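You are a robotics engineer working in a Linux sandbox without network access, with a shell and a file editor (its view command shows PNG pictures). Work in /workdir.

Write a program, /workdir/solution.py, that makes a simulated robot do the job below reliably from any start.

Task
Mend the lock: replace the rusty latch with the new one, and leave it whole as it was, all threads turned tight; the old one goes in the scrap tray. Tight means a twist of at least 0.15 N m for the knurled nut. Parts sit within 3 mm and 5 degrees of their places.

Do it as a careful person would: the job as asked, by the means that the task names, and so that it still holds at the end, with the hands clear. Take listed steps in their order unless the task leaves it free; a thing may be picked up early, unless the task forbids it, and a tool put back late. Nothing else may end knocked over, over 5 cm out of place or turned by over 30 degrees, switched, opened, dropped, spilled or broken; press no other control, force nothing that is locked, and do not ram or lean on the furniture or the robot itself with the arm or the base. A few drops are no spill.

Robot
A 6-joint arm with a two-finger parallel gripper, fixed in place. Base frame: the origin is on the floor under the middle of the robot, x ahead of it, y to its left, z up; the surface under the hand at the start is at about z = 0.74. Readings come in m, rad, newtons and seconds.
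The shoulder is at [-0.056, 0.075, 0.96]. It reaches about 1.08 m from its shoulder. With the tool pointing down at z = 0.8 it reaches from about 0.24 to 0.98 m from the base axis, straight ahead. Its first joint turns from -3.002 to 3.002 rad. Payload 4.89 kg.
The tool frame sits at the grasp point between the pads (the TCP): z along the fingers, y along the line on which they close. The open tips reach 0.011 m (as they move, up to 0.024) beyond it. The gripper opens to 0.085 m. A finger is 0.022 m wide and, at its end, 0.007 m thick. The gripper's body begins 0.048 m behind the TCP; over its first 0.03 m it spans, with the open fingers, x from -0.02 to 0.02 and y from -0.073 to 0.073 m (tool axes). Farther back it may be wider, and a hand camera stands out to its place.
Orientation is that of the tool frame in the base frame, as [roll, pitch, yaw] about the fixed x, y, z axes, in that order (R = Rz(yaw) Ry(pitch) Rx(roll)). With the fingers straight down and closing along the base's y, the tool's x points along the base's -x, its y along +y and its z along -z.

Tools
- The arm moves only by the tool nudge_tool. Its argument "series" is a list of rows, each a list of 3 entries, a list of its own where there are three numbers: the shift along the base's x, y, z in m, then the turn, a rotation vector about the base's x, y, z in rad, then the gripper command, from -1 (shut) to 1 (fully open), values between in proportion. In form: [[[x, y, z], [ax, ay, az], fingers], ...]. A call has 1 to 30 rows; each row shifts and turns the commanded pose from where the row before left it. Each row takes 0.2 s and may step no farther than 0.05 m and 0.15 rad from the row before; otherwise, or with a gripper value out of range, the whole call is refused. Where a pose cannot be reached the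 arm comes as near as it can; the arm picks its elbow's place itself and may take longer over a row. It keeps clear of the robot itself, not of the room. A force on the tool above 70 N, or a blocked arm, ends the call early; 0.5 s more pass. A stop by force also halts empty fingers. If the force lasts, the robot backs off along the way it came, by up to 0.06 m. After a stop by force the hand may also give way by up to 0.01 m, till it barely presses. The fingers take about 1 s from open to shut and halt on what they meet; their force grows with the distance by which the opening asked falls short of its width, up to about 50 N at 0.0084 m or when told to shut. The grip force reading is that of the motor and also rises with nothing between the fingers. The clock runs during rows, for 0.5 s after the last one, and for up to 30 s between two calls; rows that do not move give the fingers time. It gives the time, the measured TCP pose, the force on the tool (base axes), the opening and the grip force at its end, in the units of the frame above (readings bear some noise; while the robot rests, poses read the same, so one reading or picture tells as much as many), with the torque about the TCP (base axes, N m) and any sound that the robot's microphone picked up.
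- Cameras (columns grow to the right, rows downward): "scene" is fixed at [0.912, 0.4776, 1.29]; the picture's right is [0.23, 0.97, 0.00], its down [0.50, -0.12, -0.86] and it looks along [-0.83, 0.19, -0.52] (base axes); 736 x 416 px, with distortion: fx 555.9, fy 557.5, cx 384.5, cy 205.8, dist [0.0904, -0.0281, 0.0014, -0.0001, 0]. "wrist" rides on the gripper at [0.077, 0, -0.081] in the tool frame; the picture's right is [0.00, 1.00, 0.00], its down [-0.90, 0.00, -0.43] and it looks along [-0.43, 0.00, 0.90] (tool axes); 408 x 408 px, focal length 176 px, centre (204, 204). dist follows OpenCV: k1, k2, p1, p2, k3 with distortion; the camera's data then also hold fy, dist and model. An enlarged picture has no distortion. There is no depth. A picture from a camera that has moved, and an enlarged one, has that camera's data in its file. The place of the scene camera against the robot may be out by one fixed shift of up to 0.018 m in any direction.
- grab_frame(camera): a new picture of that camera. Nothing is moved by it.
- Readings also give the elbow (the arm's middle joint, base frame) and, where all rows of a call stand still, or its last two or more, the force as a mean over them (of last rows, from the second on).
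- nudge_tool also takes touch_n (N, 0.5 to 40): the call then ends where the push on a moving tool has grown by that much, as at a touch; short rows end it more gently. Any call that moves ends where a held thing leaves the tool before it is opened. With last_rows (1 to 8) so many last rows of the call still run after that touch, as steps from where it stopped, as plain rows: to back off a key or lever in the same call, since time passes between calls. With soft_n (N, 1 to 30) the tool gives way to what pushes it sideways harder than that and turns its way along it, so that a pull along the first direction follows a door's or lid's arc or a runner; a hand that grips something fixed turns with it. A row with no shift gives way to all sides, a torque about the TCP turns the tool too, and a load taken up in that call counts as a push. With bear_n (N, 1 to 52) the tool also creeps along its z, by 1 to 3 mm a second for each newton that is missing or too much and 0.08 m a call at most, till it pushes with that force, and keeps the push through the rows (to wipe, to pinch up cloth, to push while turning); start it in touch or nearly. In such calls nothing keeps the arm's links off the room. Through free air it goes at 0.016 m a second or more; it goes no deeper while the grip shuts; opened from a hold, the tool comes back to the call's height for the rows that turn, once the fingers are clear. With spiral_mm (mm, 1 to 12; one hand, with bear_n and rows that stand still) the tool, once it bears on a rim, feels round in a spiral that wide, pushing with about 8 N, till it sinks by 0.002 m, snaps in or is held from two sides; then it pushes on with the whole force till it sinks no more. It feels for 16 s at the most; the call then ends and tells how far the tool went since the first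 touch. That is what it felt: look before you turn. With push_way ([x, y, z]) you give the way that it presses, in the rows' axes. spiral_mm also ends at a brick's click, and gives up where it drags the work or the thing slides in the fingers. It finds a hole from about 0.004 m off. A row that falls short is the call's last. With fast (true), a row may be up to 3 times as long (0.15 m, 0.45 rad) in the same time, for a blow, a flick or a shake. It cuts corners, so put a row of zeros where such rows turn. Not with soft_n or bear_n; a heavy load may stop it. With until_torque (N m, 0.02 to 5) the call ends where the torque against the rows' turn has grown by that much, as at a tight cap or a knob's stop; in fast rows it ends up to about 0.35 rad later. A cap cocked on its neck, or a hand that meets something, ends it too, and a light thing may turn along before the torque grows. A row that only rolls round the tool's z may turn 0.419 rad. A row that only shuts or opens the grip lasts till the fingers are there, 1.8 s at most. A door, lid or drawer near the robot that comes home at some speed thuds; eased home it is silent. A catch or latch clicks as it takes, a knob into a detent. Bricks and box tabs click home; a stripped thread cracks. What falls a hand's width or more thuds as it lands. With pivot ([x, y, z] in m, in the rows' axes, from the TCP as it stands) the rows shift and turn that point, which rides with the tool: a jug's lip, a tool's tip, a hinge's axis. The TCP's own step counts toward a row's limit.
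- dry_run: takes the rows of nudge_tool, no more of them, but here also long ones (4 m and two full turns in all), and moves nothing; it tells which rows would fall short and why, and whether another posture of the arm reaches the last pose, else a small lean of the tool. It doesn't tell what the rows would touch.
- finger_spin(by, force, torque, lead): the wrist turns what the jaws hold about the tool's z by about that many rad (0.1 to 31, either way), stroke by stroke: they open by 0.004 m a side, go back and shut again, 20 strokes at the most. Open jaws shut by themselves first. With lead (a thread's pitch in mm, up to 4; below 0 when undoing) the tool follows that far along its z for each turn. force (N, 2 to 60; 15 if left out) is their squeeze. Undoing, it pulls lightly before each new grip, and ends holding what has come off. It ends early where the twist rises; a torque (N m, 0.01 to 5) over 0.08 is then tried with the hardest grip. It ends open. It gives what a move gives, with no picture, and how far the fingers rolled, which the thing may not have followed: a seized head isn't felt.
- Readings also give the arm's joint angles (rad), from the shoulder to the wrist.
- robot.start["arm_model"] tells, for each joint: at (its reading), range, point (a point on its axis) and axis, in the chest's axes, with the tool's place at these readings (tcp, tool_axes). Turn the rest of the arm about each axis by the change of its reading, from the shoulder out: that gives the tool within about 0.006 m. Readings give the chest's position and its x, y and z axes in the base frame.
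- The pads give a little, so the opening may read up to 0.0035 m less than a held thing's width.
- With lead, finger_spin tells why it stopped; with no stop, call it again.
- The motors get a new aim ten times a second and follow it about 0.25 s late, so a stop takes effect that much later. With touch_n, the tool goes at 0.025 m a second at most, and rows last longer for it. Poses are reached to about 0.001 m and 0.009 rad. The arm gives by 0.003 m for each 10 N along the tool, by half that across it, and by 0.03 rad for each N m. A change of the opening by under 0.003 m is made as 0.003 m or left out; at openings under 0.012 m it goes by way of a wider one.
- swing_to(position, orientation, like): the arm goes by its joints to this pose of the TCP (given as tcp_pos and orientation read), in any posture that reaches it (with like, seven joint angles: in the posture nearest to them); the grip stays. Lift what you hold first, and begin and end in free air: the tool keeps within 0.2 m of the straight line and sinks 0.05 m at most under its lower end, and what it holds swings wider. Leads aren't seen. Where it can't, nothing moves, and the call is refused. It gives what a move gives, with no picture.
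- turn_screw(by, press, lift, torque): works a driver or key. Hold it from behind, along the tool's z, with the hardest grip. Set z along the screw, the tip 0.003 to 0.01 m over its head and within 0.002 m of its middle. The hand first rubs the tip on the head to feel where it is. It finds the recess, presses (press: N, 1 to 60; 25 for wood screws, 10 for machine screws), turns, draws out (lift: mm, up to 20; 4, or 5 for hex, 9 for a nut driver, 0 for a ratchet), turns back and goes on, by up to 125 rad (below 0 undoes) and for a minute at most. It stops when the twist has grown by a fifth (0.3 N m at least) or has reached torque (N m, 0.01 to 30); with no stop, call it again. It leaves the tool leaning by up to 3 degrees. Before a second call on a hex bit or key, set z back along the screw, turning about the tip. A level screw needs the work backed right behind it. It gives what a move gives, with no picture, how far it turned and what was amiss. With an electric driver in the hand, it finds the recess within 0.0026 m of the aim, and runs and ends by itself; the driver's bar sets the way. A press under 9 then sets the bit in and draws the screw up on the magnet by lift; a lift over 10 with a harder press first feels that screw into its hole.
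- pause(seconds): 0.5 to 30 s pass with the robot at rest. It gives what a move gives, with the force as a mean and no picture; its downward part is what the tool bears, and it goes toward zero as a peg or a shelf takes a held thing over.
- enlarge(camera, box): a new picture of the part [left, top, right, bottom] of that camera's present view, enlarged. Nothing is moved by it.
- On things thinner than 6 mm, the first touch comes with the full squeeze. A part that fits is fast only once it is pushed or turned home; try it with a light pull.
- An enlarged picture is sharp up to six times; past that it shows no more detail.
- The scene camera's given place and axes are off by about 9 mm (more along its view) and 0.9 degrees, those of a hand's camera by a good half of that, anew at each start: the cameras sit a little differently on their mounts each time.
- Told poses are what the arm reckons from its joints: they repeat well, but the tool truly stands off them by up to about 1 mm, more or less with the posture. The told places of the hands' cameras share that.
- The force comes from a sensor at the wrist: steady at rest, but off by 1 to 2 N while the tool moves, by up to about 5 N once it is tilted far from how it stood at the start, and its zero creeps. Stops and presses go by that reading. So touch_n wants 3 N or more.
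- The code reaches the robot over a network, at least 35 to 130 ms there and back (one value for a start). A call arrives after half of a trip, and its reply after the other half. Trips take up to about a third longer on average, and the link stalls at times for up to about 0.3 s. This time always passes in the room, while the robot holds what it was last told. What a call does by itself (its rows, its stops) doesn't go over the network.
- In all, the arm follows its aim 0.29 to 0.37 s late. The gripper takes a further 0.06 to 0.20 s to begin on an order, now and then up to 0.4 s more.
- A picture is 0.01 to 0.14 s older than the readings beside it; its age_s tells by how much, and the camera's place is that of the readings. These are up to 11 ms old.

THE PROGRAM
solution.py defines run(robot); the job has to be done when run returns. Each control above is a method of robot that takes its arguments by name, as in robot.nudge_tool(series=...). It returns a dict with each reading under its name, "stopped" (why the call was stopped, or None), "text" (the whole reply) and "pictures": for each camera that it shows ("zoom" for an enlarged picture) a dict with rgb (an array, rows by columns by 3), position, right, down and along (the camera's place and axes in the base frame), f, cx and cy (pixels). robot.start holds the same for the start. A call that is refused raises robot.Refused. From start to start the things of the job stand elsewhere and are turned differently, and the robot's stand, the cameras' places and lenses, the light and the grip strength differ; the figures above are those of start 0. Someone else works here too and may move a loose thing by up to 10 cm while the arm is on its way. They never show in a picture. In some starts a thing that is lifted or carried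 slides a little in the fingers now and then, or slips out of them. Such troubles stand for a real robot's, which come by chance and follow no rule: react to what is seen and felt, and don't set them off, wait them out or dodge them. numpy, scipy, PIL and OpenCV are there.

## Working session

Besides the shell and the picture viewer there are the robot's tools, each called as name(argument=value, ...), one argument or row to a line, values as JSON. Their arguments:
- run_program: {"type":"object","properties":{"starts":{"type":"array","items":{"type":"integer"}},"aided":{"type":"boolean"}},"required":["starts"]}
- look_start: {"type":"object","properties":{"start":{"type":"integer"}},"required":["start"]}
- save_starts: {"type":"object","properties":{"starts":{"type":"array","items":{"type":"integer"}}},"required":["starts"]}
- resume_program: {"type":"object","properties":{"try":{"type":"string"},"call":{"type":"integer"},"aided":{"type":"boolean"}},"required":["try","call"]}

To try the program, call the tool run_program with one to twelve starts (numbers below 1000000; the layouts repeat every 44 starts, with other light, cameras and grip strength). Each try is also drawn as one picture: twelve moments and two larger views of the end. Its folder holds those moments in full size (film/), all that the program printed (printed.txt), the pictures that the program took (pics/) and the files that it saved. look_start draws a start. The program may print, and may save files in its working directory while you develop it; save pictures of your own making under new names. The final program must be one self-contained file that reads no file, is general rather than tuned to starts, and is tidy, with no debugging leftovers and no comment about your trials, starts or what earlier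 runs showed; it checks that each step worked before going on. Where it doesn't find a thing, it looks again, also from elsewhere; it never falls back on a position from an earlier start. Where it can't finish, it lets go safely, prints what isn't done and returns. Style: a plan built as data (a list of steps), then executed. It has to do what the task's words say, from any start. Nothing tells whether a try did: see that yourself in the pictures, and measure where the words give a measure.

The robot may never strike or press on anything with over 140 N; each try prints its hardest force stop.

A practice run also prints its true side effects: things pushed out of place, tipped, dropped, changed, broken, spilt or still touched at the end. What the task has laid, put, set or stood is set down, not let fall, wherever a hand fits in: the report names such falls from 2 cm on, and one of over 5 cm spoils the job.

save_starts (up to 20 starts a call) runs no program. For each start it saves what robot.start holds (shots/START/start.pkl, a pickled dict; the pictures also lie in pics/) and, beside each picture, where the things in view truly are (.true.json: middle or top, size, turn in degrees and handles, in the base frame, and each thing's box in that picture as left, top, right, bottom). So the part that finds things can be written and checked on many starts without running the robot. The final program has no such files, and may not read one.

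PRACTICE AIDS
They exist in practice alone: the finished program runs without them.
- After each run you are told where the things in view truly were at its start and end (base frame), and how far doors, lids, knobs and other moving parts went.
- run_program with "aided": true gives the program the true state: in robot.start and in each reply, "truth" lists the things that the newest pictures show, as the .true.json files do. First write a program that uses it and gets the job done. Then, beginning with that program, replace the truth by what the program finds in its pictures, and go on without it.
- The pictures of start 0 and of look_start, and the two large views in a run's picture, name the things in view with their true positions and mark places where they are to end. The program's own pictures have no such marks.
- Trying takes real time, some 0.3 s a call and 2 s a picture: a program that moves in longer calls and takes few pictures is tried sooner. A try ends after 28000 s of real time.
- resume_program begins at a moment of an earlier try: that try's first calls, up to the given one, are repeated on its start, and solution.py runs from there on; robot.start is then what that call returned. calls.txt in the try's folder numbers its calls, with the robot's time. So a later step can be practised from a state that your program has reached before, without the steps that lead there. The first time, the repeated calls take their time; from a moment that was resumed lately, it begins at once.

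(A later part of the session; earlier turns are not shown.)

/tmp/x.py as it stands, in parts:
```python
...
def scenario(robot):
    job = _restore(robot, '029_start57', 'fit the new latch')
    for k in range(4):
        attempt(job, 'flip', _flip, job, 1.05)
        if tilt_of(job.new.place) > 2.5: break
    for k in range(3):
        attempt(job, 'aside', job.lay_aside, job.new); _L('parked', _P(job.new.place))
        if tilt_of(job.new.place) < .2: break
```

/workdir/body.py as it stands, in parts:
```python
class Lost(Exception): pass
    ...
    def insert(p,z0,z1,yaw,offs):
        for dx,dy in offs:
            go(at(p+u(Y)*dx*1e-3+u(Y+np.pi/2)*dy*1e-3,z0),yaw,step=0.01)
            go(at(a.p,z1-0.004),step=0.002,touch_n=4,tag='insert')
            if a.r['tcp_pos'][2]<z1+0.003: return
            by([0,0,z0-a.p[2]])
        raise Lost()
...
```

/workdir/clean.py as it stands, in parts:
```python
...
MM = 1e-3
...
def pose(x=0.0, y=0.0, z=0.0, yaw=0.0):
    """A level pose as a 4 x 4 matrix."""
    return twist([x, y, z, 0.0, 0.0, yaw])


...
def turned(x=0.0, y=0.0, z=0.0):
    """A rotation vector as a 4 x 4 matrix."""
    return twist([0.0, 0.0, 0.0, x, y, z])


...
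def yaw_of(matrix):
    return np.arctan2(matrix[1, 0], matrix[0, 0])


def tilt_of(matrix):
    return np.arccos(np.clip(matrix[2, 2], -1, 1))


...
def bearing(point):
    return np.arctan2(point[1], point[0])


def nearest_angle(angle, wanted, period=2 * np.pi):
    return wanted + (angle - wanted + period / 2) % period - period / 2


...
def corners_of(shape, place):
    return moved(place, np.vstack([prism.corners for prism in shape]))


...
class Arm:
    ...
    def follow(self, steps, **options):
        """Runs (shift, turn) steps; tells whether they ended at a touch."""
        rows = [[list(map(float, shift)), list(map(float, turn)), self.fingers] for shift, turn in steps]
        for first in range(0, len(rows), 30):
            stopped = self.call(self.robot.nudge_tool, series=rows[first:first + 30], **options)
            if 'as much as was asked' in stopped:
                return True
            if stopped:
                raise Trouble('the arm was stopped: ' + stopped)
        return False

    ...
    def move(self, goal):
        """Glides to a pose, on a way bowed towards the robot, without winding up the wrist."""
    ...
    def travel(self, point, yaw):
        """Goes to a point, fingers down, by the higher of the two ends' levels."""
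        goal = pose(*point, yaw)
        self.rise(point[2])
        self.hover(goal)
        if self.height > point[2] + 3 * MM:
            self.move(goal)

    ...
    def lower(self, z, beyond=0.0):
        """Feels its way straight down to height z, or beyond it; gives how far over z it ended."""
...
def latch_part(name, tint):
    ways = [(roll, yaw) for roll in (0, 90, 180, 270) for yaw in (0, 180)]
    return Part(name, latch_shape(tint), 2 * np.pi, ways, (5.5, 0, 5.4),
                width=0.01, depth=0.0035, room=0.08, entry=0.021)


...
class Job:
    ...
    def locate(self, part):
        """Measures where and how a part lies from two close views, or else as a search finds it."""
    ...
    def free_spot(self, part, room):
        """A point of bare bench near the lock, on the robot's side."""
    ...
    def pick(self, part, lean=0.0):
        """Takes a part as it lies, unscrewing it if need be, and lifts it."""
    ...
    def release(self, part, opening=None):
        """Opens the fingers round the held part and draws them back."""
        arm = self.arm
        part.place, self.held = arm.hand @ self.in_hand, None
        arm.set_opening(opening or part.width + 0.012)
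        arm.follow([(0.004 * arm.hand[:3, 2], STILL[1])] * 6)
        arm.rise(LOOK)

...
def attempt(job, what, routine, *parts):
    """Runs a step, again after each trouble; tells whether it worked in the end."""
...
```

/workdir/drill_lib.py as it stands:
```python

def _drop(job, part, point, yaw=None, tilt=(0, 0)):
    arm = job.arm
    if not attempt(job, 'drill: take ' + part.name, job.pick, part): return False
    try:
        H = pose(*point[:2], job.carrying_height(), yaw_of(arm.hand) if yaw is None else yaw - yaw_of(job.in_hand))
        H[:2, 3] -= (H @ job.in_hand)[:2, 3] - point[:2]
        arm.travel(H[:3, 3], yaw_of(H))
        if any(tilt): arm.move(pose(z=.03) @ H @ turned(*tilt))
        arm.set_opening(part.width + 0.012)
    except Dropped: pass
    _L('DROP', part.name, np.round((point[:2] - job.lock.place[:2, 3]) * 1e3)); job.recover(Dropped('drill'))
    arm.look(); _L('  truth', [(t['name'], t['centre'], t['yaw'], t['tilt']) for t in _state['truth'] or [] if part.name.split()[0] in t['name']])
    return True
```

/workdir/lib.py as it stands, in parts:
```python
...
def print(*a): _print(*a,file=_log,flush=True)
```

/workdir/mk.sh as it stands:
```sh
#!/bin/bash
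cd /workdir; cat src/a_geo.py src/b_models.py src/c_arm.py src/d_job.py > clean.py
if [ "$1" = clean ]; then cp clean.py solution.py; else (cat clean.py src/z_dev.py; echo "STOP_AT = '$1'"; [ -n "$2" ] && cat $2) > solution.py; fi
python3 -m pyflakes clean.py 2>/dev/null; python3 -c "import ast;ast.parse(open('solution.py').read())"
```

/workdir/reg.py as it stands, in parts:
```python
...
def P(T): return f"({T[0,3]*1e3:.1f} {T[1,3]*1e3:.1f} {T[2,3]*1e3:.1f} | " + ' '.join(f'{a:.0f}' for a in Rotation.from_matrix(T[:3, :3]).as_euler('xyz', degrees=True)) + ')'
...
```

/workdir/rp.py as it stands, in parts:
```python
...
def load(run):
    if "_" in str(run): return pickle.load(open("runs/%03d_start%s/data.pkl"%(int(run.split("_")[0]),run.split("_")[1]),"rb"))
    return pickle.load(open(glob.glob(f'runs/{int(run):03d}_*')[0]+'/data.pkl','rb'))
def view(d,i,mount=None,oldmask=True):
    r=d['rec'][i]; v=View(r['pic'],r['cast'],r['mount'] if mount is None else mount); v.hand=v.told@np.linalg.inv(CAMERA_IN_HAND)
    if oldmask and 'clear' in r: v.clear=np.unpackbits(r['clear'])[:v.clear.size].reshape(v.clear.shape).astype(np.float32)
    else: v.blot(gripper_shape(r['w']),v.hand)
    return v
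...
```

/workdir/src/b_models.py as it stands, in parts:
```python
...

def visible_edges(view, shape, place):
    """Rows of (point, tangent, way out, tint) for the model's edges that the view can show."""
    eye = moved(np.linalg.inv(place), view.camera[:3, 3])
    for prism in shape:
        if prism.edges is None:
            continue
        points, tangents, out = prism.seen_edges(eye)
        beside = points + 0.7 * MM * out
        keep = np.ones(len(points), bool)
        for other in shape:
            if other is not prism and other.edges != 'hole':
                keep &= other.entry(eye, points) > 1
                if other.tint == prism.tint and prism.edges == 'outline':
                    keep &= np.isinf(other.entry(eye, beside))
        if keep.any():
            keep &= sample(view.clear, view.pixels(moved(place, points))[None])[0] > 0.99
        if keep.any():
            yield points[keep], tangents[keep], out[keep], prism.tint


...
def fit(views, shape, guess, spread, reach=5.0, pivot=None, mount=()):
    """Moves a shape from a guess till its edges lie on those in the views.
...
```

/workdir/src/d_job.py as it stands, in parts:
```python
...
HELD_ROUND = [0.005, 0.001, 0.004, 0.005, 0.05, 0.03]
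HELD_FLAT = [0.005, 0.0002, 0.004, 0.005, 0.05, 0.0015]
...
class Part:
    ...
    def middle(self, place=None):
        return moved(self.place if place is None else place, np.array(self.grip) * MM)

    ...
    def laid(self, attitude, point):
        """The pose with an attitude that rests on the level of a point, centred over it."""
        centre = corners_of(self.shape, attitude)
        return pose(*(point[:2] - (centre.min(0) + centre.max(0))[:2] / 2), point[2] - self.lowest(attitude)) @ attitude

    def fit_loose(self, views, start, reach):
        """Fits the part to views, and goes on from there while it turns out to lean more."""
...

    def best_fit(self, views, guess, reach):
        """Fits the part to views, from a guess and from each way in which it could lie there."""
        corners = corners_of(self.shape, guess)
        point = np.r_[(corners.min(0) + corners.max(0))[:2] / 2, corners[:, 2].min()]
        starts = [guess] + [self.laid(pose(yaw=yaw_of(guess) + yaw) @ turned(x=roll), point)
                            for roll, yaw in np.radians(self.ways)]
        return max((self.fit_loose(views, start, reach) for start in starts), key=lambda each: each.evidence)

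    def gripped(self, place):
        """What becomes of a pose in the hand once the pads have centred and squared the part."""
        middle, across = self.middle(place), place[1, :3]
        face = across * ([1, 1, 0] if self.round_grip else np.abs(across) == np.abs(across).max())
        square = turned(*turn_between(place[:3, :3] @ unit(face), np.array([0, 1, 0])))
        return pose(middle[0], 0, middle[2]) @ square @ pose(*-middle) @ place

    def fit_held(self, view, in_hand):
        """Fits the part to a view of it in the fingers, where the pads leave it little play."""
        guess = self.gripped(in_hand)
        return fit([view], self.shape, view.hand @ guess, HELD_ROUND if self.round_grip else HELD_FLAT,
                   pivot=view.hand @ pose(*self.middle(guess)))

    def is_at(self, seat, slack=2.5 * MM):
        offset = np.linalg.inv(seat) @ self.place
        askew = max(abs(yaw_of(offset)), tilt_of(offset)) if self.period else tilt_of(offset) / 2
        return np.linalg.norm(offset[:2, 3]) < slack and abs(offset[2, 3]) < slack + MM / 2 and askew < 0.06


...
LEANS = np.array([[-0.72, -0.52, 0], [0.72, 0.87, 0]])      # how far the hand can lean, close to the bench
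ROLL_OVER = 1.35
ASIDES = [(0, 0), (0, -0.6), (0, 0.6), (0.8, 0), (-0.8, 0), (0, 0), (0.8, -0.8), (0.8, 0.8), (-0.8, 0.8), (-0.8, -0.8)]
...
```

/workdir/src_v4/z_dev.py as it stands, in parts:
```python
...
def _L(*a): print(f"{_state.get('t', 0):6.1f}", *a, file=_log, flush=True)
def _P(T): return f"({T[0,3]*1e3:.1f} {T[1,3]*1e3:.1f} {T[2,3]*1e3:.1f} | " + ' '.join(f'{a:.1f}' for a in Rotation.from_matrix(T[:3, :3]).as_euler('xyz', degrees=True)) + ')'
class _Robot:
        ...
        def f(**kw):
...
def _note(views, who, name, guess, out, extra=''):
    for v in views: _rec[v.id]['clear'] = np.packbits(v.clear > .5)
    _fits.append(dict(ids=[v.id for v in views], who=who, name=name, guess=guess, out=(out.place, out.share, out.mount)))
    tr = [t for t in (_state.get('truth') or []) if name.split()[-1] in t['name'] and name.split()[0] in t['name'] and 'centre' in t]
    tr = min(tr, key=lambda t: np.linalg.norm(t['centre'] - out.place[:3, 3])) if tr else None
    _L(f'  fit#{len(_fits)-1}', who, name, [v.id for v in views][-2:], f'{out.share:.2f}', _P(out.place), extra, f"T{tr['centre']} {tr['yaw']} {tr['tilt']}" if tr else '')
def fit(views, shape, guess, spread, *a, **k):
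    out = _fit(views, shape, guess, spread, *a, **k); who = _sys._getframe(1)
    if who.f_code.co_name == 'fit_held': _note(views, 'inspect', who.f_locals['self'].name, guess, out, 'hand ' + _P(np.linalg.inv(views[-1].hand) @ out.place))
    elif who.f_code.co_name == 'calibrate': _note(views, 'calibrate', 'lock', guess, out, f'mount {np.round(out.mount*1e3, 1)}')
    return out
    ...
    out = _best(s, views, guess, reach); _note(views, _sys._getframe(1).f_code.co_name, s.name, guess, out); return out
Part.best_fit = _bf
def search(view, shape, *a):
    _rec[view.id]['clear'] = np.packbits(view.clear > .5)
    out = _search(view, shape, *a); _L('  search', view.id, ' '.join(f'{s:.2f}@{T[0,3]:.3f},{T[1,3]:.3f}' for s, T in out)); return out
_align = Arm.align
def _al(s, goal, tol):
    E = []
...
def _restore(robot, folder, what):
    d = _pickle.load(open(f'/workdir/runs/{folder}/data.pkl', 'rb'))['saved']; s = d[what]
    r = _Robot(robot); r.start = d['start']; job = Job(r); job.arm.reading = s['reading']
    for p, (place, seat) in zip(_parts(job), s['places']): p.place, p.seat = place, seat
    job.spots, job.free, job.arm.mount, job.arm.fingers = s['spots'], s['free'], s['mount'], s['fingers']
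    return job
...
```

View /tmp/a.png

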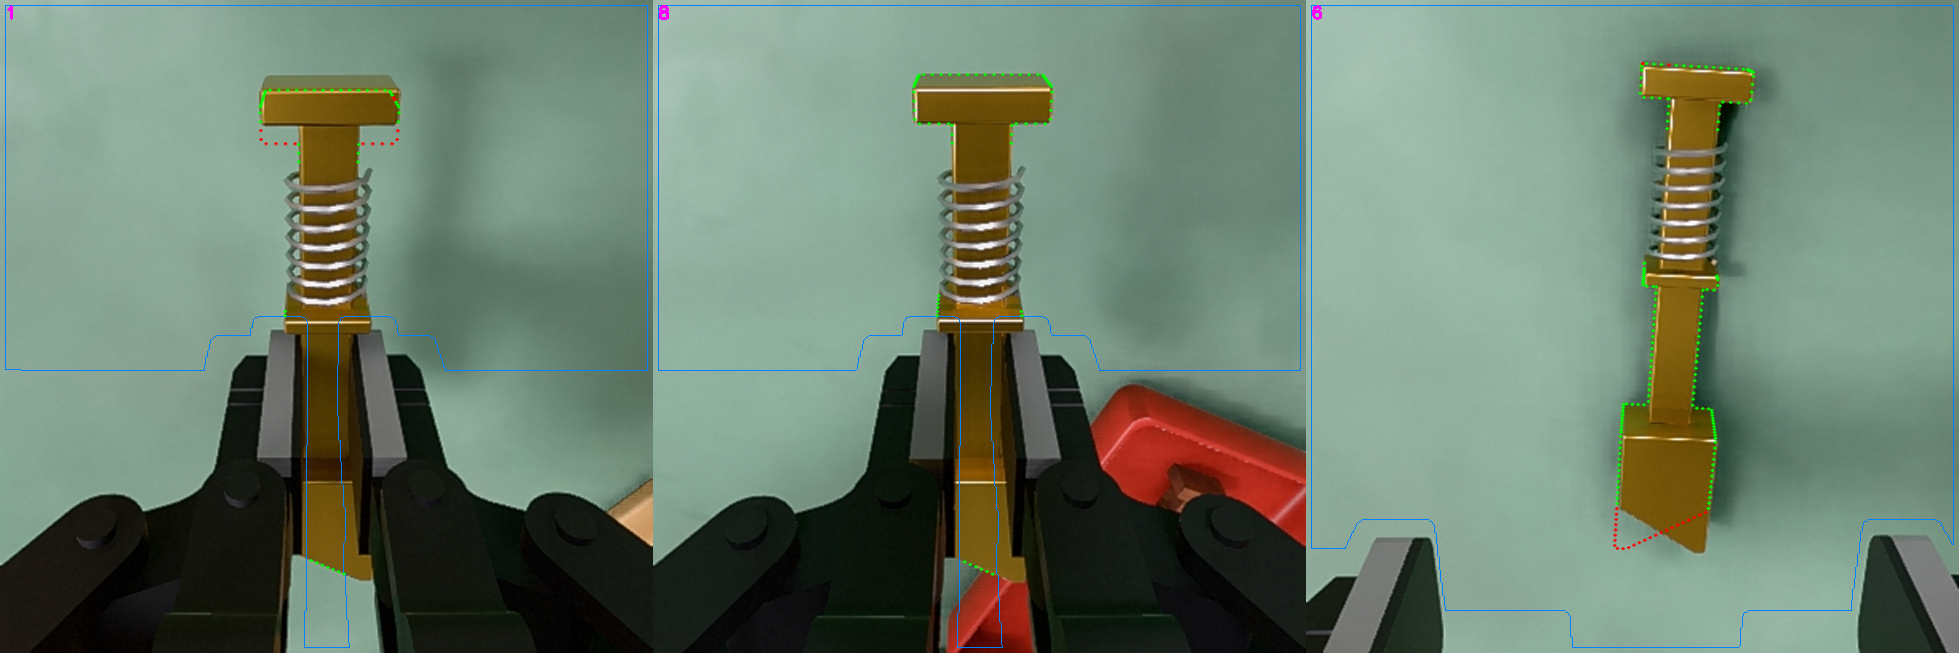

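```bash
cd /workdir; python3 - <<'EOF'
p='src/d_job.py'; s=open(p).read()
old=s[s.index("    def best_fit(self"):s.index("    def gripped(")]
new='''    def best_fit(self, views, guess, reach):
        """Fits the part to views, from a guess and from each way in which it could lie there."""
        for _ in range(2):
            corners = corners_of(self.shape, guess)
            point = np.r_[(corners.min(0) + corners.max(0))[:2] / 2, corners[:, 2].min()]
            starts = [guess] + [self.laid(pose(yaw=yaw_of(guess) + yaw) @ turned(x=roll), point)
                                for roll, yaw in np.radians(self.ways)]
            found = best_of(self.fit_loose(views, start, reach) for start in starts)
            if np.linalg.norm((found.place - guess)[:2, 3]) < reach * MM:
                break
            guess = found.place
        return found

'''
s=s.replace(old,new)
old=s[s.index("        guess = self.gripped(in_hand)"):s.index("    def is_at(")]
new='''        guess, spread = self.gripped(in_hand), HELD_ROUND if self.round_grip else HELD_FLAT
        pivot = view.hand @ pose(*self.middle(guess))
        return best_of(fit([view], self.shape, view.hand @ guess, spread, reach, pivot) for reach in (5.0, 1.5))

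'''
s=s.replace(old,new)
open(p,'w').write(s)
p='src/b_models.py'; s=open(p).read()
s=s.replace('''def visible_edges(view''','''def best_of(fits):
    return max(fits, key=lambda each: each.evidence)


def visible_edges(view''')
open(p,'w').write(s)
p='src/z_dev.py'; s=open(p).read()
s=s.replace("""    if who.f_code.co_name == 'fit_held': _note(views, 'inspect', who.f_locals['self'].name, guess, out, 'hand ' + _P(np.linalg.inv(views[-1].hand) @ out.place))
    elif who""","""    if who""")
s=s.replace("Part.best_fit = _bf\n","""Part.best_fit = _bf
_held = Part.fit_held
def _fh(s, view, in_hand):
    out = _held(s, view, in_hand); _note([view], 'inspect', s.name, view.hand @ s.gripped(in_hand), out, 'hand ' + _P(np.linalg.inv(view.hand) @ out.place)); return out
Part.fit_held = _fh
""")
open(p,'w').write(s)
EOF
./mk.sh; D=.5 python3 reg.py 35_57 33_57 | cut -c7-130
```

```text
f1 new l inspect 0.77 (633.7 447.0 810.2 | -0 2 37) -> 1.00 (631.9 445.7 810.6 | -0 0 37)
f5 new l inspect 0.74 (633.6 447.1 809.9 | -0 2 37) -> 1.00 (631.7 445.7 810.5 | -0 0 37)
f38 new l locate  0.45 (630.5 477.0 736.9 | 95 1 -39) -> 0.56 (609.9 477.7 748.1 | -97 -8 -43)
f42 new l inspect 0.77 (624.0 459.8 825.8 | 180 -4 -53) -> 1.00 (623.7 460.2 826.6 | -180 -3 -53)
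f48 new l inspect 0.75 (623.9 460.4 826.4 | -180 -3 -54) -> 0.99 (623.6 460.7 827.1 | -180 -3 -54)
f57 new l inspect 0.80 (622.9 460.5 826.2 | -180 -3 -54) -> 0.96 (622.7 460.7 826.6 | -180 -3 -54)
f69 new l inspect 0.83 (623.6 460.3 826.9 | -180 -3 -53) -> 0.94 (623.5 460.3 827.1 | -180 -3 -53)
f72 new l inspect 0.88 (622.5 460.6 827.3 | -180 -3 -53) -> 0.97 (622.5 460.6 827.5 | -180 -3 -53)
f75 new l inspect 0.82 (623.0 459.2 827.0 | 180 -3 -54) -> 0.96 (623.0 459.3 827.2 | 180 -3 -54)
f78 new l inspect 0.83 (622.6 460.3 826.2 | -180 -3 -53) -> 0.92 (622.6 460.3 826.4 | -180 -3 -53)
f81 new l inspect 0.79 (623.9 460.2 826.9 | 180 -3 -54) -> 0.95 (623.7 460.4 827.2 | 180 -3 -54)
```

```bash
cd /workdir; python3 - <<'EOF'
import sys; sys.path.insert(0,'/workdir')
from rp import *
from reg import P
d=load('35_57'); f=d['fits'][6]; vs=[view(d,i) for i in f['ids']]; part=latch_part('n','brass')
print(P(f['guess']))
o=part.fit_loose
def fl(v,s,r):
    x=o(v,s,r); print(P(s),'->',P(x.place),round(x.share,2),round(x.evidence)); return x
part.fit_loose=fl
r=part.best_fit(vs,f['guess'],5)
EOF
```

```text
(617.4 464.2 749.9 | 60 1 38)
(617.4 464.2 749.9 | 60 1 38) -> (611.1 471.5 743.2 | 73 -2 36) 0.46 30
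(623.8 459.9 739.9 | 0 0 38) -> (616.5 463.2 741.8 | 3 0 42) 0.38 -93
(614.3 459.9 739.9 | 0 0 -142) -> (612.4 464.4 734.4 | -4 -1 -142) 0.24 -161
(613.9 464.9 750.8 | 90 0 38) -> (612.0 470.0 746.0 | 92 -4 36) 0.51 32
(624.2 454.9 750.8 | 90 0 -142) -> (619.9 457.9 740.6 | 85 -1 -144) 0.25 -140
(619.0 463.6 756.6 | 180 0 38) -> (614.6 465.0 754.9 | -178 -2 35) 0.8 254
(619.1 456.2 756.6 | 180 0 -142) -> (618.3 457.7 753.9 | -179 -1 -140) 0.08 -302
(623.0 453.3 750.8 | -90 0 38) -> (622.4 457.2 746.2 | -89 -4 42) 0.26 -162
(615.2 466.5 750.8 | -90 0 -142) -> (612.8 471.6 738.2 | -95 -2 -145) 0.51 9
```

```bash
cd /workdir; python3 - <<'EOF'
p='src/d_job.py'; s=open(p).read()
s=s.replace("if np.linalg.norm((found.place - guess)[:2, 3]) < reach * MM:","if np.abs(corners_of(self.shape, found.place) - corners).max() < reach * MM:")
open(p,'w').write(s)
EOF
./mk.sh; D=.8 python3 reg.py 35_57 33_57 | cut -c7-130 | grep -v inspect; time (N=nut D=.5 python3 reg.py 29_57 29_59 29_60 29_61 29_62 29_63 29_64 29_66 29_67 29_73 27_46 27_48 27_50 27_51)
```

```text
f6 new l locate  0.80 (614.6 465.0 754.9 | -178 -2 35) -> 0.96 (614.3 465.4 740.1 | 1 0 35)
f2 new l spot    0.90 (459.0 693.2 766.0 | 1 5 37) -> 0.98 (458.3 692.6 771.6 | 3 11 37)
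f12 new l spot    0.66 (478.3 711.3 785.7 | 178 -5 17) -> 0.70 (478.0 711.3 785.7 | 177 -7 17)
f38 new l locate  0.45 (630.5 477.0 736.9 | 95 1 -39) -> 0.56 (609.9 477.7 748.1 | -97 -8 -43)
29_57 f34 nut inspect 0.95 (408.7 671.0 811.3 | 1 -0 161) -> 1.00 (408.7 671.0 811.3 | 1 -0 161)
29_64 f36 nut inspect 0.92 (406.8 672.1 810.7 | 1 -0 161) -> 0.97 (406.8 672.2 810.7 | 1 -0 161)
27_46 f12 nut locate  0.98 (357.4 773.3 784.6 | 0 -0 0) -> 0.92 (357.5 773.1 784.9 | -1 -1 0)
27_46 f14 nut spot    0.94 (473.1 677.9 749.8 | 180 -0 -0) -> 0.94 (473.0 677.6 751.3 | 180 0 -0)
27_46 f17 nut inspect 0.85 (472.8 625.3 824.8 | 179 1 88) -> 0.83 (472.3 625.6 824.1 | 179 0 88)
27_46 f18 nut locate  0.85 (472.5 626.2 752.3 | 180 1 88) -> 0.85 (472.4 626.0 752.9 | -179 1 88)
27_46 f20 nut inspect 1.00 (237.3 582.0 811.0 | -1 1 151) -> 0.97 (236.8 581.7 810.4 | -1 0 151)
27_46 f43 nut spot    0.82 (493.3 567.5 753.5 | 180 1 -0) -> 0.82 (493.6 567.4 752.4 | 179 -0 -0)
27_46 f44 nut confirm 0.82 (493.7 567.5 752.2 | 179 0 -0) -> 0.82 (493.6 567.5 752.9 | 179 1 -0)
27_46 f46 nut inspect 0.82 (471.7 626.1 825.2 | 179 0 -86) -> 0.77 (472.2 625.7 824.4 | 179 0 -86)
27_46 f49 nut inspect 0.87 (471.5 634.9 827.5 | -157 -19 -90) -> 0.65 (471.5 634.9 827.4 | -156 -20 -91)
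27_46 f50 nut locate  0.51 (482.2 630.4 747.9 | 88 0 62) -> 0.87 (484.2 630.7 751.0 | -91 -43 -127)
27_46 f51 nut spot    0.94 (484.0 629.9 751.4 | 90 -1 53) -> 0.82 (483.8 629.5 754.3 | 89 -0 52)
27_46 f52 nut confirm 0.91 (484.0 630.1 752.5 | 90 -2 51) -> 0.90 (483.8 629.9 753.1 | 90 -1 51)
27_46 f53 nut locate  0.58 (484.0 631.0 749.7 | 89 0 50) -> 0.89 (484.1 630.7 750.7 | 91 -0 52)
27_46 f54 nut spot    0.73 (483.9 629.9 752.0 | 90 -0 53) -> 0.83 (483.7 629.7 753.7 | 90 -0 52)
27_46 f55 nut confirm 0.67 (484.0 630.2 750.9 | 90 -0 52) -> 0.85 (483.7 630.1 751.8 | 91 -1 52)
27_46 f56 nut locate  0.62 (483.8 631.1 748.7 | 90 1 51) -> 0.90 (484.0 630.9 749.6 | 91 0 52)
27_46 f57 nut locate  0.56 (484.1 631.2 749.5 | 89 -0 49) -> 0.89 (484.4 630.5 751.1 | 90 -1 52)
27_46 f58 nut spot    0.62 (484.0 630.2 751.9 | 90 -0 53) -> 0.81 (483.8 630.0 753.4 | 90 -0 52)
27_46 f59 nut confirm 0.82 (484.1 630.5 751.0 | 90 0 52) -> 0.80 (483.7 630.3 752.0 | 91 -1 52)
27_46 f60 nut locate  0.50 (483.7 631.1 749.3 | 88 -0 50) -> 0.86 (484.5 630.3 752.0 | 90 0 52)
27_46 f61 nut spot    0.72 (483.7 630.1 752.6 | 89 -0 53) -> 0.83 (483.4 629.8 754.7 | 89 -0 52)
27_46 f62 nut confirm 0.81 (483.8 630.4 751.4 | 89 -0 52) -> 0.84 (483.5 630.3 752.4 | 91 -0 52)
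27_46 f63 nut locate  0.51 (483.4 631.2 748.1 | 89 0 50) -> 0.92 (484.1 630.6 750.5 | 91 -0 52)
27_46 f64 nut spot    0.76 (483.8 629.7 753.5 | 89 -0 53) -> 0.84 (483.6 629.6 754.6 | 89 -0 52)
27_46 f65 nut confirm 0.70 (484.1 630.3 750.3 | 90 0 52) -> 0.91 (483.8 630.3 751.2 | 91 -0 52)
27_46 f66 nut locate  0.58 (483.7 631.2 748.7 | 88 1 50) -> 0.90 (484.1 630.8 750.4 | 91 -0 52)
27_46 f67 nut spot    0.77 (484.0 630.1 751.8 | 89 -0 53) -> 0.83 (483.8 629.9 753.6 | 90 -0 52)
27_46 f68 nut confirm 0.81 (484.2 630.5 750.3 | 90 0 52) -> 0.88 (483.8 630.4 751.3 | 91 -1 52)
27_46 f69 nut locate  0.52 (483.7 631.1 749.1 | 89 0 50) -> 0.88 (484.1 630.7 750.5 | 91 -0 52)
27_46 f70 nut spot    0.94 (483.9 630.3 751.3 | 90 -1 53) -> 0.83 (483.6 630.0 754.0 | 90 -0 52)
27_46 f71 nut confirm 0.74 (484.2 630.6 749.6 | 90 0 52) -> 0.90 (483.8 630.5 750.6 | 92 -1 52)
27_46 f72 nut locate  0.53 (483.5 631.2 748.5 | 89 0 50) -> 0.83 (484.2 630.6 751.0 | 91 -0 52)
27_46 f73 nut spot    0.74 (483.8 630.0 752.3 | 89 -0 53) -> 0.86 (483.5 629.8 754.3 | 90 -0 52)
27_46 f74 nut confirm 0.72 (484.1 630.3 750.6 | 90 -0 52) -> 0.81 (483.7 630.1 751.7 | 91 -0 52)
27_46 f75 nut locate  0.53 (483.1 631.4 747.4 | 90 -0 50) -> 0.83 (483.6 630.9 749.5 | 91 -0 52)
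27_46 f76 nut spot    0.93 (484.0 630.2 751.2 | 90 -1 53) -> 0.81 (483.7 629.8 754.1 | 89 -0 52)
27_46 f77 nut confirm 0.80 (484.2 630.7 749.5 | 90 -0 52) -> 0.88 (483.8 630.6 750.4 | 92 -1 52)
27_46 f78 nut locate  0.55 (483.5 631.3 748.8 | 90 0 50) -> 0.88 (483.9 630.8 750.4 | 91 -0 52)
27_46 f79 nut spot    0.75 (483.7 630.3 752.3 | 90 -0 53) -> 0.81 (483.4 630.1 753.9 | 90 -0 52)
27_46 f80 nut confirm 0.76 (484.1 630.6 749.6 | 90 0 53) -> 0.86 (483.8 630.5 750.6 | 91 -0 53)
27_46 f81 nut locate  0.50 (483.8 631.2 749.0 | 89 0 50) -> 0.90 (484.6 630.6 751.3 | 90 -0 52)
27_46 f82 nut spot    0.63 (483.9 629.9 752.9 | 90 -0 53) -> 0.82 (483.6 629.7 754.3 | 90 -0 52)
27_46 f83 nut confirm 0.88 (484.2 630.5 750.1 | 90 -0 52) -> 0.86 (483.8 630.4 751.2 | 92 -1 51)
27_46 f84 nut locate  0.58 (484.0 631.0 749.7 | 89 0 50) -> 0.84 (484.5 630.5 751.5 | 90 -0 52)
27_46 f85 nut spot    0.72 (484.0 630.0 752.2 | 89 -0 53) -> 0.82 (483.6 629.8 754.5 | 90 -0 52)
27_46 f86 nut confirm 0.88 (484.2 630.5 750.4 | 90 -0 52) -> 0.86 (483.9 630.4 751.3 | 91 -1 52)
27_46 f87 nut locate  0.56 (483.8 631.3 748.7 | 88 -0 50) -> 0.81 (484.4 630.7 751.0 | 91 -0 52)
27_46 f88 nut spot    0.74 (483.8 629.8 752.5 | 90 -0 53) -> 0.84 (483.5 629.4 754.7 | 89 -0 52)
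27_46 f89 nut confirm 0.78 (483.9 630.0 751.5 | 90 -0 52) -> 0.83 (483.6 630.0 752.4 | 91 -1 52)
27_46 f90 nut locate  0.56 (484.2 631.0 750.0 | 89 -0 50) -> 0.86 (484.3 630.6 751.1 | 90 -0 52)
27_46 f91 nut spot    0.73 (483.9 630.1 752.6 | 89 -0 53) -> 0.80 (483.7 629.9 754.2 | 89 -0 52)
27_46 f92 nut confirm 0.70 (484.3 630.6 749.4 | 90 0 52) -> 0.86 (483.9 630.5 750.4 | 91 -0 52)
27_46 f93 nut locate  0.51 (483.5 631.1 748.8 | 89 0 51) -> 0.82 (484.4 630.6 751.2 | 90 0 52)
27_46 f94 nut spot    0.73 (483.8 630.2 752.0 | 90 -0 53) -> 0.83 (483.6 630.1 753.8 | 90 -0 52)
27_46 f95 nut confirm 0.74 (484.0 630.6 750.5 | 90 -0 52) -> 0.90 (483.7 630.4 751.3 | 91 -0 52)
27_46 f96 nut locate  0.51 (483.0 631.4 746.5 | 89 1 51) -> 0.82 (483.8 631.3 748.8 | 92 -0 52)
27_46 f97 nut spot    0.63 (483.7 630.1 752.4 | 90 -0 53) -> 0.82 (483.5 629.8 754.6 | 89 -0 52)
27_46 f98 nut confirm 0.76 (484.0 630.4 750.7 | 89 -0 52) -> 0.86 (483.7 630.3 751.6 | 91 -0 52)
27_46 f99 nut locate  0.61 (483.9 631.0 749.6 | 89 0 50) -> 0.90 (484.2 630.8 750.6 | 91 -0 52)
27_46 f100 nut inspect 0.76 (446.3 635.7 821.6 | 89 -0 53) -> 1.00 (447.2 635.0 823.1 | 90 -0 54)
27_46 f103 nut inspect 1.00 (357.4 772.7 812.7 | -0 0 64) -> 0.97 (358.0 773.7 811.6 | -0 0 64)
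27_46 f107 nut locate  0.98 (448.0 797.9 785.5 | -1 1 16) -> 0.93 (448.1 798.3 785.2 | -0 1 16)
27_48 f12 nut locate  0.95 (407.9 721.8 784.6 | 0 0 -0) -> 0.93 (407.9 721.3 785.4 | -1 -1 -0)
27_48 f13 nut inspect 1.00 (531.1 622.8 811.4 | -1 1 149) -> 1.00 (530.5 622.5 810.8 | -0 0 149)
27_48 f15 nut locate  1.00 (498.9 746.5 785.0 | -1 1 -0) -> 0.94 (498.9 746.5 785.2 | -1 1 -0)
27_48 f17 nut locate  1.00 (294.7 552.6 739.1 | 1 1 150) -> 1.00 (294.5 552.7 739.7 | 0 -0 150)
27_48 f36 nut inspect 1.00 (407.5 720.8 813.7 | 1 0 160) -> 0.99 (408.1 721.6 812.7 | 1 0 160)
27_48 f37 nut locate  0.96 (408.0 721.4 785.1 | -1 1 56) -> 0.96 (407.7 721.3 785.6 | 0 1 56)
27_48 f39 nut inspect 0.98 (498.6 746.1 812.1 | 2 0 145) -> 0.93 (498.8 746.3 811.8 | 1 -0 145)
27_50 f14 nut spot    1.00 (404.8 632.7 736.7 | -0 0 0) -> 1.00 (405.0 632.2 738.6 | -0 0 0)
27_50 f15 nut confirm 1.00 (405.1 632.2 739.1 | -0 -0 0) -> 1.00 (405.0 632.0 739.8 | -0 1 0)
27_50 f18 nut spot    0.75 (514.8 748.3 738.5 | -1 0 0) -> 0.62 (517.1 749.3 735.7 | -2 2 -0)
27_50 f19 nut confirm 0.60 (506.5 739.1 751.1 | -2 3 -0) -> 0.25 (518.8 750.5 733.7 | -2 2 0)
27_50 f20 nut spot    1.00 (417.0 551.2 743.0 | 1 1 0) -> 1.00 (417.7 550.5 740.3 | 1 1 0)
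27_50 f23 nut inspect 0.98 (443.4 629.7 810.3 | -1 1 -0) -> 0.89 (443.6 630.1 810.0 | -0 0 -0)
27_50 f43 nut locate  1.00 (444.2 628.9 739.6 | -0 0 0) -> 1.00 (443.9 628.8 740.1 | -1 2 0)
27_50 f44 nut inspect 1.00 (308.8 721.4 811.6 | -1 1 12) -> 0.95 (308.9 721.6 811.5 | -1 1 12)
27_50 f47 nut inspect 1.00 (398.5 746.6 812.4 | 2 0 146) -> 0.97 (398.7 747.1 812.0 | 1 0 146)
27_50 f48 nut locate  0.97 (398.9 746.8 784.8 | 0 1 24) -> 0.96 (398.8 746.3 785.6 | -1 1 24)
27_51 f13 nut inspect 1.00 (492.2 526.7 811.1 | -1 1 140) -> 1.00 (491.1 526.3 809.8 | -1 0 140)
27_51 f15 nut locate  0.97 (450.1 646.8 785.5 | -1 1 0) -> 0.98 (450.0 646.6 786.0 | -1 1 0)
27_51 f16 nut inspect 1.00 (265.5 439.1 810.0 | -1 1 149) -> 1.00 (265.0 438.8 809.6 | -1 1 149)
27_51 f50 nut inspect 1.00 (359.0 621.6 812.9 | 1 -0 153) -> 0.97 (359.5 622.3 812.1 | 1 -0 153)
27_51 f58 nut locate  0.94 (450.2 647.1 785.2 | -1 -1 -134) -> 0.98 (450.2 646.7 786.0 | -0 -1 -134)
real	0m57.907s
user	1m37.173s
sys	0m1.036s
```

```bash
cd /workdir; cat > d5.py <<'EOF'
def _flip(job):
    job.pick(job.new); _L('picked', _P(job.in_hand)); arm = job.arm
    up = job.in_hand[:3, 2]; roll = 1.3 if up[2] > .5 else -1.0 * np.sign(up[1])
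    spot = job.free_spot(job.new, .11); yaw = nearest_angle(bearing(spot), yaw_of(job.arm.hand), np.pi)
    arm.travel(np.r_[spot[:2], .86], yaw); H = pose(*spot[:2], .86, yaw) @ turned(x=roll); arm.move(H)
    arm.lower(.755); job.release(job.new)
    job.locate(job.new); _L('flipped', _P(job.new.place))
def scenario(robot):
    job = _restore(robot, '029_start57', 'fit the new latch')
    for rep in range(2):
        for k in range(4):
            attempt(job, 'flip', _flip, job)
            if tilt_of(job.new.place) > 2.5: break
        for k in range(4):
            attempt(job, 'aside', job.lay_aside, job.new); _L('parked', _P(job.new.place))
            if tilt_of(job.new.place) < .2: break
EOF
cat drill_lib.py d5.py > /tmp/x.py; ./mk.sh '' /tmp/x.py
```

```text
(no output)
```

resume_program(
  try="029_start57",
  call=171,
  aided=true,
)

```text
start 57: the program ran to its end; ended at 1115 s after 259 calls; force stops 0; side effects: none; picture: runs/036_start57/film.png
truly, at the start (base frame, m): new latch middle [0.255, 0.584, 0.748], turned 65.0 degrees; lock cover middle [0.455, 0.7, 0.794], turned 0.0 degrees; knurled nut middle [0.408, 0.672, 0.791], turned 0.0 degrees; knurled nut middle [0.499, 0.697, 0.791], turned 0.0 degrees; rusty latch middle [0.476, 0.719, 0.769], turned 0.0 degrees; scrap tray top [0.268, 0.754, 0.744], turned -171.0 degrees
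truly, at the end (base frame, m): new latch middle [0.626, 0.451, 0.747], turned 41.0 degrees; lock cover middle [0.435, 0.48, 0.752], turned 0.0 degrees; knurled nut middle [0.53, 0.572, 0.746], turned 136.0 degrees; knurled nut middle [0.303, 0.483, 0.746], turned -56.0 degrees; rusty latch middle [0.27, 0.755, 0.752], turned 9.0 degrees; shank middle [0.653, 0.69, 0.779], turned 0.0 degrees; cork filler middle [0.759, 0.691, 0.762], turned 0.0 degrees; toe plate middle [0.819, 0.691, 0.762], turned 0.0 degrees; parts board middle [0.705, 0.74, 0.767], turned 0.0 degrees; leather sole middle [0.705, 0.799, 0.779], turned 0.0 degrees
Trouble while trying to flip: it left the fingers
```

```bash
cd /workdir; sed 's/nudge_tool //; s/stopped in row \([0-9]*\): the force on the tool changed.*/TOUCH\1/; s/new latch //' runs/036_start57/log.txt | grep -v "align\|search\|spot\|confirm\|picked\|flipped\|parked" | grep -v "\] *$" | cut -c1-150
```

```text
   0.0 STEP flip call 0 cpu 1
 623.3   fit#0 locate [0, 1] 0.97 (255.9 583.6 739.9 | -0.5 -0.4 64.9)  T[0.255, 0.584, 0.748] 65.0 0
 640.4     12 [257.8 588.6 837. ] w 0.0 F [0.3, 0.0, -0.2] stopped in row 8: the held thing left the tool; the commanded pose is  
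 640.4 TROUBLE it left the fingers
 650.4   fit#1 locate [3, 4] 0.16 (262.0 586.6 748.8 | 90.1 -0.7 -117.7)  T[0.276, 0.576, 0.751] 62.0 90
 664.7   fit#4 locate [8, 9] 0.99 (269.1 580.0 751.1 | 89.6 -0.1 62.1)  T[0.276, 0.576, 0.751] 62.0 90
 701.6     45 [620.1 460.3 766.9] w 0.0109 F [-0.4, -0.4, -1.7] TOUCH26
 702.8     46 [620.1 460.3 766.9] w 0.0109 F [-0.6, -0.3, -1.4] TOUCH3
 719.5   fit#5 locate [11, 12] 0.93 (607.8 465.5 755.3 | 179.6 -3.5 37.2)  T[0.608, 0.466, 0.747] 37.0 177
 719.5 STEP aside call 55 cpu 6
 723.5   fit#6 locate [13, 14] 0.99 (608.0 465.7 755.5 | 179.1 -2.8 37.2)  T[0.608, 0.466, 0.747] 37.0 177
 743.4   fit#7 inspect [17] 0.83 (631.8 448.2 825.3 | 179.8 -4.2 36.6) hand (-5.0 0.1 -17.7 | 180.0 -4.5 0.0) T[0.631, 0.448, 0.819] 37.0 178
 757.2     74 [612.  483.3 768.3] w 0.0101 F [0.7, -2.1, 1.0] TOUCH27
 774.0   fit#8 locate [18, 19] 1.00 (621.8 456.2 755.3 | 179.4 -3.0 38.5)  T[0.622, 0.457, 0.747] 38.0 177
 774.0 STEP aside call 83 cpu 8
 778.1   fit#9 locate [20, 21] 0.97 (621.9 456.3 755.8 | 179.0 -2.4 38.4)  T[0.622, 0.457, 0.747] 38.0 177
 797.9   fit#10 inspect [24] 0.84 (632.2 448.8 825.6 | -179.9 -2.9 36.5) hand (-4.2 0.1 -15.9 | 180.0 -2.4 -0.0) T[0.631, 0.448, 0.818] 37.0 177
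 811.8     102 [611.7 480.6 767.4] w 0.0101 F [0.8, -2.1, 0.8] TOUCH27
 828.5   fit#11 locate [25, 26] 0.98 (624.9 451.0 755.1 | 180.0 -3.4 39.1)  T[0.625, 0.451, 0.747] 39.0 177
 828.5 STEP aside call 111 cpu 10
 832.4   fit#12 locate [27, 28] 0.99 (625.0 451.1 755.5 | 179.5 -2.8 39.1)  T[0.625, 0.451, 0.747] 39.0 177
 850.7   fit#13 inspect [30] 0.86 (632.6 448.5 822.8 | 179.8 -7.6 36.3) hand (-4.3 0.1 -19.6 | -180.0 -7.3 -0.0) T[0.631, 0.448, 0.819] 36.0 177
 864.2     128 [637.5 448.5 770.4] w 0.0101 F [-0.6, -1.2, -1.9] TOUCH25
 880.8   fit#14 locate [31, 32] 0.98 (612.7 467.0 755.5 | -179.0 -3.0 36.3)  T[0.613, 0.467, 0.747] 36.0 177
 880.8 STEP aside call 137 cpu 12
 884.7   fit#15 locate [33, 34] 0.99 (612.7 467.0 755.6 | 179.4 -2.6 36.4)  T[0.613, 0.467, 0.747] 36.0 177
 904.7   fit#16 inspect [37] 1.00 (630.7 447.2 826.2 | -179.8 -3.3 36.6) hand (-5.0 0.2 -15.3 | 180.0 -3.2 -0.0) T[0.631, 0.448, 0.818] 37.0 177
 918.4     156 [612.6 481.4 767.3] w 0.0101 F [0.5, -1.8, 1.0] TOUCH26
 935.0   fit#17 locate [38, 39] 0.96 (623.3 456.3 755.0 | 179.8 -3.4 41.9)  T[0.623, 0.457, 0.747] 42.0 177
 935.0 STEP flip call 165 cpu 14
 939.0   fit#18 locate [40, 41] 0.98 (623.2 456.3 755.5 | 178.8 -2.6 41.8)  T[0.623, 0.457, 0.747] 42.0 177
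 973.0     182 [620.  459.7 766.2] w 0.0101 F [0.4, -1.8, 0.9] TOUCH27
 974.1     183 [620.1 459.7 766.1] w 0.0101 F [0.8, -1.8, 1.5] TOUCH3
 991.0   fit#19 locate [43, 44] 0.21 (632.3 434.6 750.4 | -88.6 0.2 36.6)  T[0.621, 0.449, 0.751] 40.0 90
1005.5   fit#22 locate [48, 49] 0.98 (616.2 454.9 751.6 | 89.7 0.6 40.1)  T[0.621, 0.449, 0.751] 40.0 90
1005.5 STEP flip call 204 cpu 19
1009.0   fit#23 locate [50, 51] 0.98 (616.2 454.9 751.7 | 89.6 0.6 40.0)  T[0.621, 0.449, 0.751] 40.0 90
1042.5     221 [619.6 460.4 767. ] w 0.0109 F [-0.4, -0.2, -1.1] TOUCH26
1043.7     222 [619.5 460.2 766.9] w 0.0109 F [-0.2, -0.4, -1.0] TOUCH3
1060.3   fit#24 locate [53, 54] 1.00 (609.8 462.6 755.5 | 179.4 -3.1 35.1)  T[0.61, 0.463, 0.747] 35.0 177
1060.3 STEP aside call 231 cpu 21
1064.3   fit#25 locate [55, 56] 0.97 (609.8 462.7 755.9 | 179.1 -2.6 35.0)  T[0.61, 0.463, 0.747] 35.0 177
1084.2   fit#26 inspect [59] 0.84 (632.4 449.1 825.9 | 180.0 -2.8 36.3) hand (-4.5 0.1 -16.1 | 180.0 -2.7 -0.0) T[0.631, 0.449, 0.818] 36.0 177
1098.0     250 [612.  481.3 767.5] w 0.0101 F [1.1, -1.6, 1.5] TOUCH26
1114.8   fit#27 locate [60, 61] 0.80 (627.0 449.9 740.4 | -1.7 -1.6 41.3)  T[0.626, 0.451, 0.747] 41.0 177
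```

```bash
cd /workdir; python3 - <<'EOF'
import sys; sys.path.insert(0,'/workdir')
from rp import *
from reg import P
d=load('36_57'); f=d['fits'][27]; vs=[view(d,i) for i in f['ids']]; part=latch_part('n','brass')
print(P(f['guess']))
o=part.fit_loose
def fl(v,s,r):
    x=o(v,s,r); print(P(s),'->',P(x.place),round(x.share,2),round(x.evidence)); return x
part.fit_loose=fl
r=part.best_fit(vs,f['guess'],5)
EOF
```

```text
(615.7 467.7 758.6 | 124 1 38)
(615.7 467.7 758.6 | 124 1 38) -> (610.9 468.5 749.4 | 125 2 40) 0.15 -232
(624.6 459.8 739.7 | 0 0 38) -> (622.6 455.8 744.2 | -0 -2 42) 0.24 -172
(615.1 459.9 739.7 | 0 0 -142) -> (615.7 464.2 729.7 | 0 -1 -140) 0.12 -256
(614.8 464.9 750.6 | 90 0 38) -> (614.5 464.8 746.9 | 92 -5 42) 0.12 -299
(625.0 454.8 750.6 | 90 0 -142) -> (625.7 451.0 745.9 | 89 1 -143) 0.12 -240
(619.9 463.5 756.4 | 180 0 38) -> (620.3 458.3 752.4 | 178 -0 35) 0.2 -225
(619.9 456.2 756.4 | -180 0 -142) -> (620.1 449.6 755.0 | -175 2 -143) 0.31 -144
(623.8 453.3 750.6 | -90 0 38) -> (625.9 452.7 749.6 | -91 3 38) 0.22 -176
(616.0 466.5 750.6 | -90 0 -142) -> (615.3 465.5 753.9 | -89 -1 -142) 0.1 -276
(620.1 449.6 755.0 | -175 2 -143) -> (616.5 446.6 753.7 | -174 3 -143) 0.26 -165
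(615.7 452.8 736.0 | 0 0 -143) -> (620.1 447.6 738.6 | 5 3 -143) 0.28 -174
(625.3 452.7 736.0 | 0 0 37) -> (627.0 449.9 740.4 | -2 -2 41) 0.8 262
(625.5 447.7 746.9 | 90 0 -143) -> (630.5 445.3 741.9 | 96 -2 -140) 0.58 59
(615.5 457.9 746.9 | 90 0 37) -> (622.6 455.1 747.4 | 105 -4 43) 0.53 48
(620.5 449.2 752.7 | 180 0 -143) -> (625.1 447.6 745.9 | 180 1 -140) 0.35 -100
(620.5 456.3 752.7 | 180 0 37) -> (624.6 453.4 757.8 | 177 -2 34) 0.33 -118
(616.7 459.5 746.9 | -90 0 -143) -> (616.5 455.7 739.4 | -86 1 -139) 0.27 -108
(624.3 446.1 746.9 | -90 0 37) -> (631.3 446.6 743.9 | -94 -3 40) 0.51 45
```

```bash
cd /workdir; python3 - <<'EOF'
p='src/d_job.py'; s=open(p).read()
old=s[s.index("    def best_fit(self"):s.index("    def gripped(")]
new=old.replace("range(2)","range(3)").replace("if np.abs(corners_of(self.shape, found.place) - corners).max() < reach * MM:","if found.share < 0.5 or np.abs(corners_of(self.shape, found.place) - corners).max() < reach * MM:")
s=s.replace(old,new).replace("ROLL_OVER = 1.35","ROLL_OVER = 1.65")
open(p,'w').write(s)
EOF
cat > d6.py <<'EOF'
def scenario(robot):
    job = _restore(robot, '036_start57', 'aside')
    for rep in range(2):
        for k in range(4):
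            attempt(job, 'aside', job.lay_aside, job.new); _L('parked', _P(job.new.place))
            if tilt_of(job.new.place) < 2.5: break
        for k in range(2):
            attempt(job, 'flip', _flip, job)
            if tilt_of(job.new.place) > 2.5: break
    attempt(job, 'seat', job.seat, job.new)
EOF
(cat drill_lib.py; sed -n '1,7p' d5.py; cat d6.py) > /tmp/x.py; ./mk.sh '' /tmp/x.py; sed -n '400,404p' runs/036_start57/calls.txt
```

```text
400 1058.9 s enlarge
401 1060.3 s nudge_tool
402 1060.4 s enlarge
403 1062.8 s nudge_tool
404 1062.9 s enlarge
```

resume_program(
  try="036_start57",
  call=402,
  aided=true,
)

```text
start 57: the program ran to its end; ended at 3247 s after 917 calls; force stops 0; side effects: none; picture: runs/037_start57/film.png
truly, at the start (base frame, m): new latch middle [0.255, 0.584, 0.748], turned 65.0 degrees; lock cover middle [0.455, 0.7, 0.794], turned 0.0 degrees; knurled nut middle [0.408, 0.672, 0.791], turned 0.0 degrees; knurled nut middle [0.499, 0.697, 0.791], turned 0.0 degrees; rusty latch middle [0.476, 0.719, 0.769], turned 0.0 degrees; scrap tray top [0.268, 0.754, 0.744], turned -171.0 degrees
truly, at the end (base frame, m): new latch middle [0.476, 0.719, 0.769], turned 0.0 degrees; lock cover middle [0.443, 0.474, 0.752], turned -1.0 degrees; knurled nut middle [0.541, 0.574, 0.746], turned 137.0 degrees; knurled nut middle [0.303, 0.483, 0.746], turned -56.0 degrees; rusty latch middle [0.272, 0.757, 0.752], turned 9.0 degrees; scrap tray top [0.268, 0.756, 0.744], turned -171.0 degrees; shank middle [0.653, 0.692, 0.779], turned 0.0 degrees; scrap tray middle [0.268, 0.756, 0.751], turned -171.0 degrees; parts board middle [0.706, 0.741, 0.767], turned 0.0 degrees; leather sole middle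 [0.706, 0.8, 0.779], turned 0.0 degrees; cork filler middle [0.759, 0.692, 0.762], turned 0.0 degrees; leaflet middle [0.186, 0.972, 0.873], turned -6.0 degrees
Trouble while trying to aside: no place for the new latch was found on the bench
Trouble while trying to aside: no place for the new latch was found on the bench
Trouble while trying to aside: no place for the new latch was found on the bench
Trouble while trying to aside: no place for the new latch was found on the bench
Trouble while trying to aside: no place for the new latch was found on the bench
Trouble while trying to aside: it left the fingers
Trouble while trying to aside: no place for the new latch was found on the bench
Trouble while trying to aside: it left the fingers
Trouble while trying to aside: it is no longer in the fingers
Trouble while trying to aside: no place for the new latch was found on the bench
Trouble while trying to aside: it left the fingers
Trouble while trying to aside: no place for the new latch was found on the bench
Trouble while trying to aside: it left the fingers
Trouble while trying to aside: no place for the new latch was found on the bench
Trouble while trying to aside: it left the fingers
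Trouble while trying to seat: it left the fingers
Trouble while trying to seat: it left the fingers
Trouble while trying to seat: it left the fingers
```

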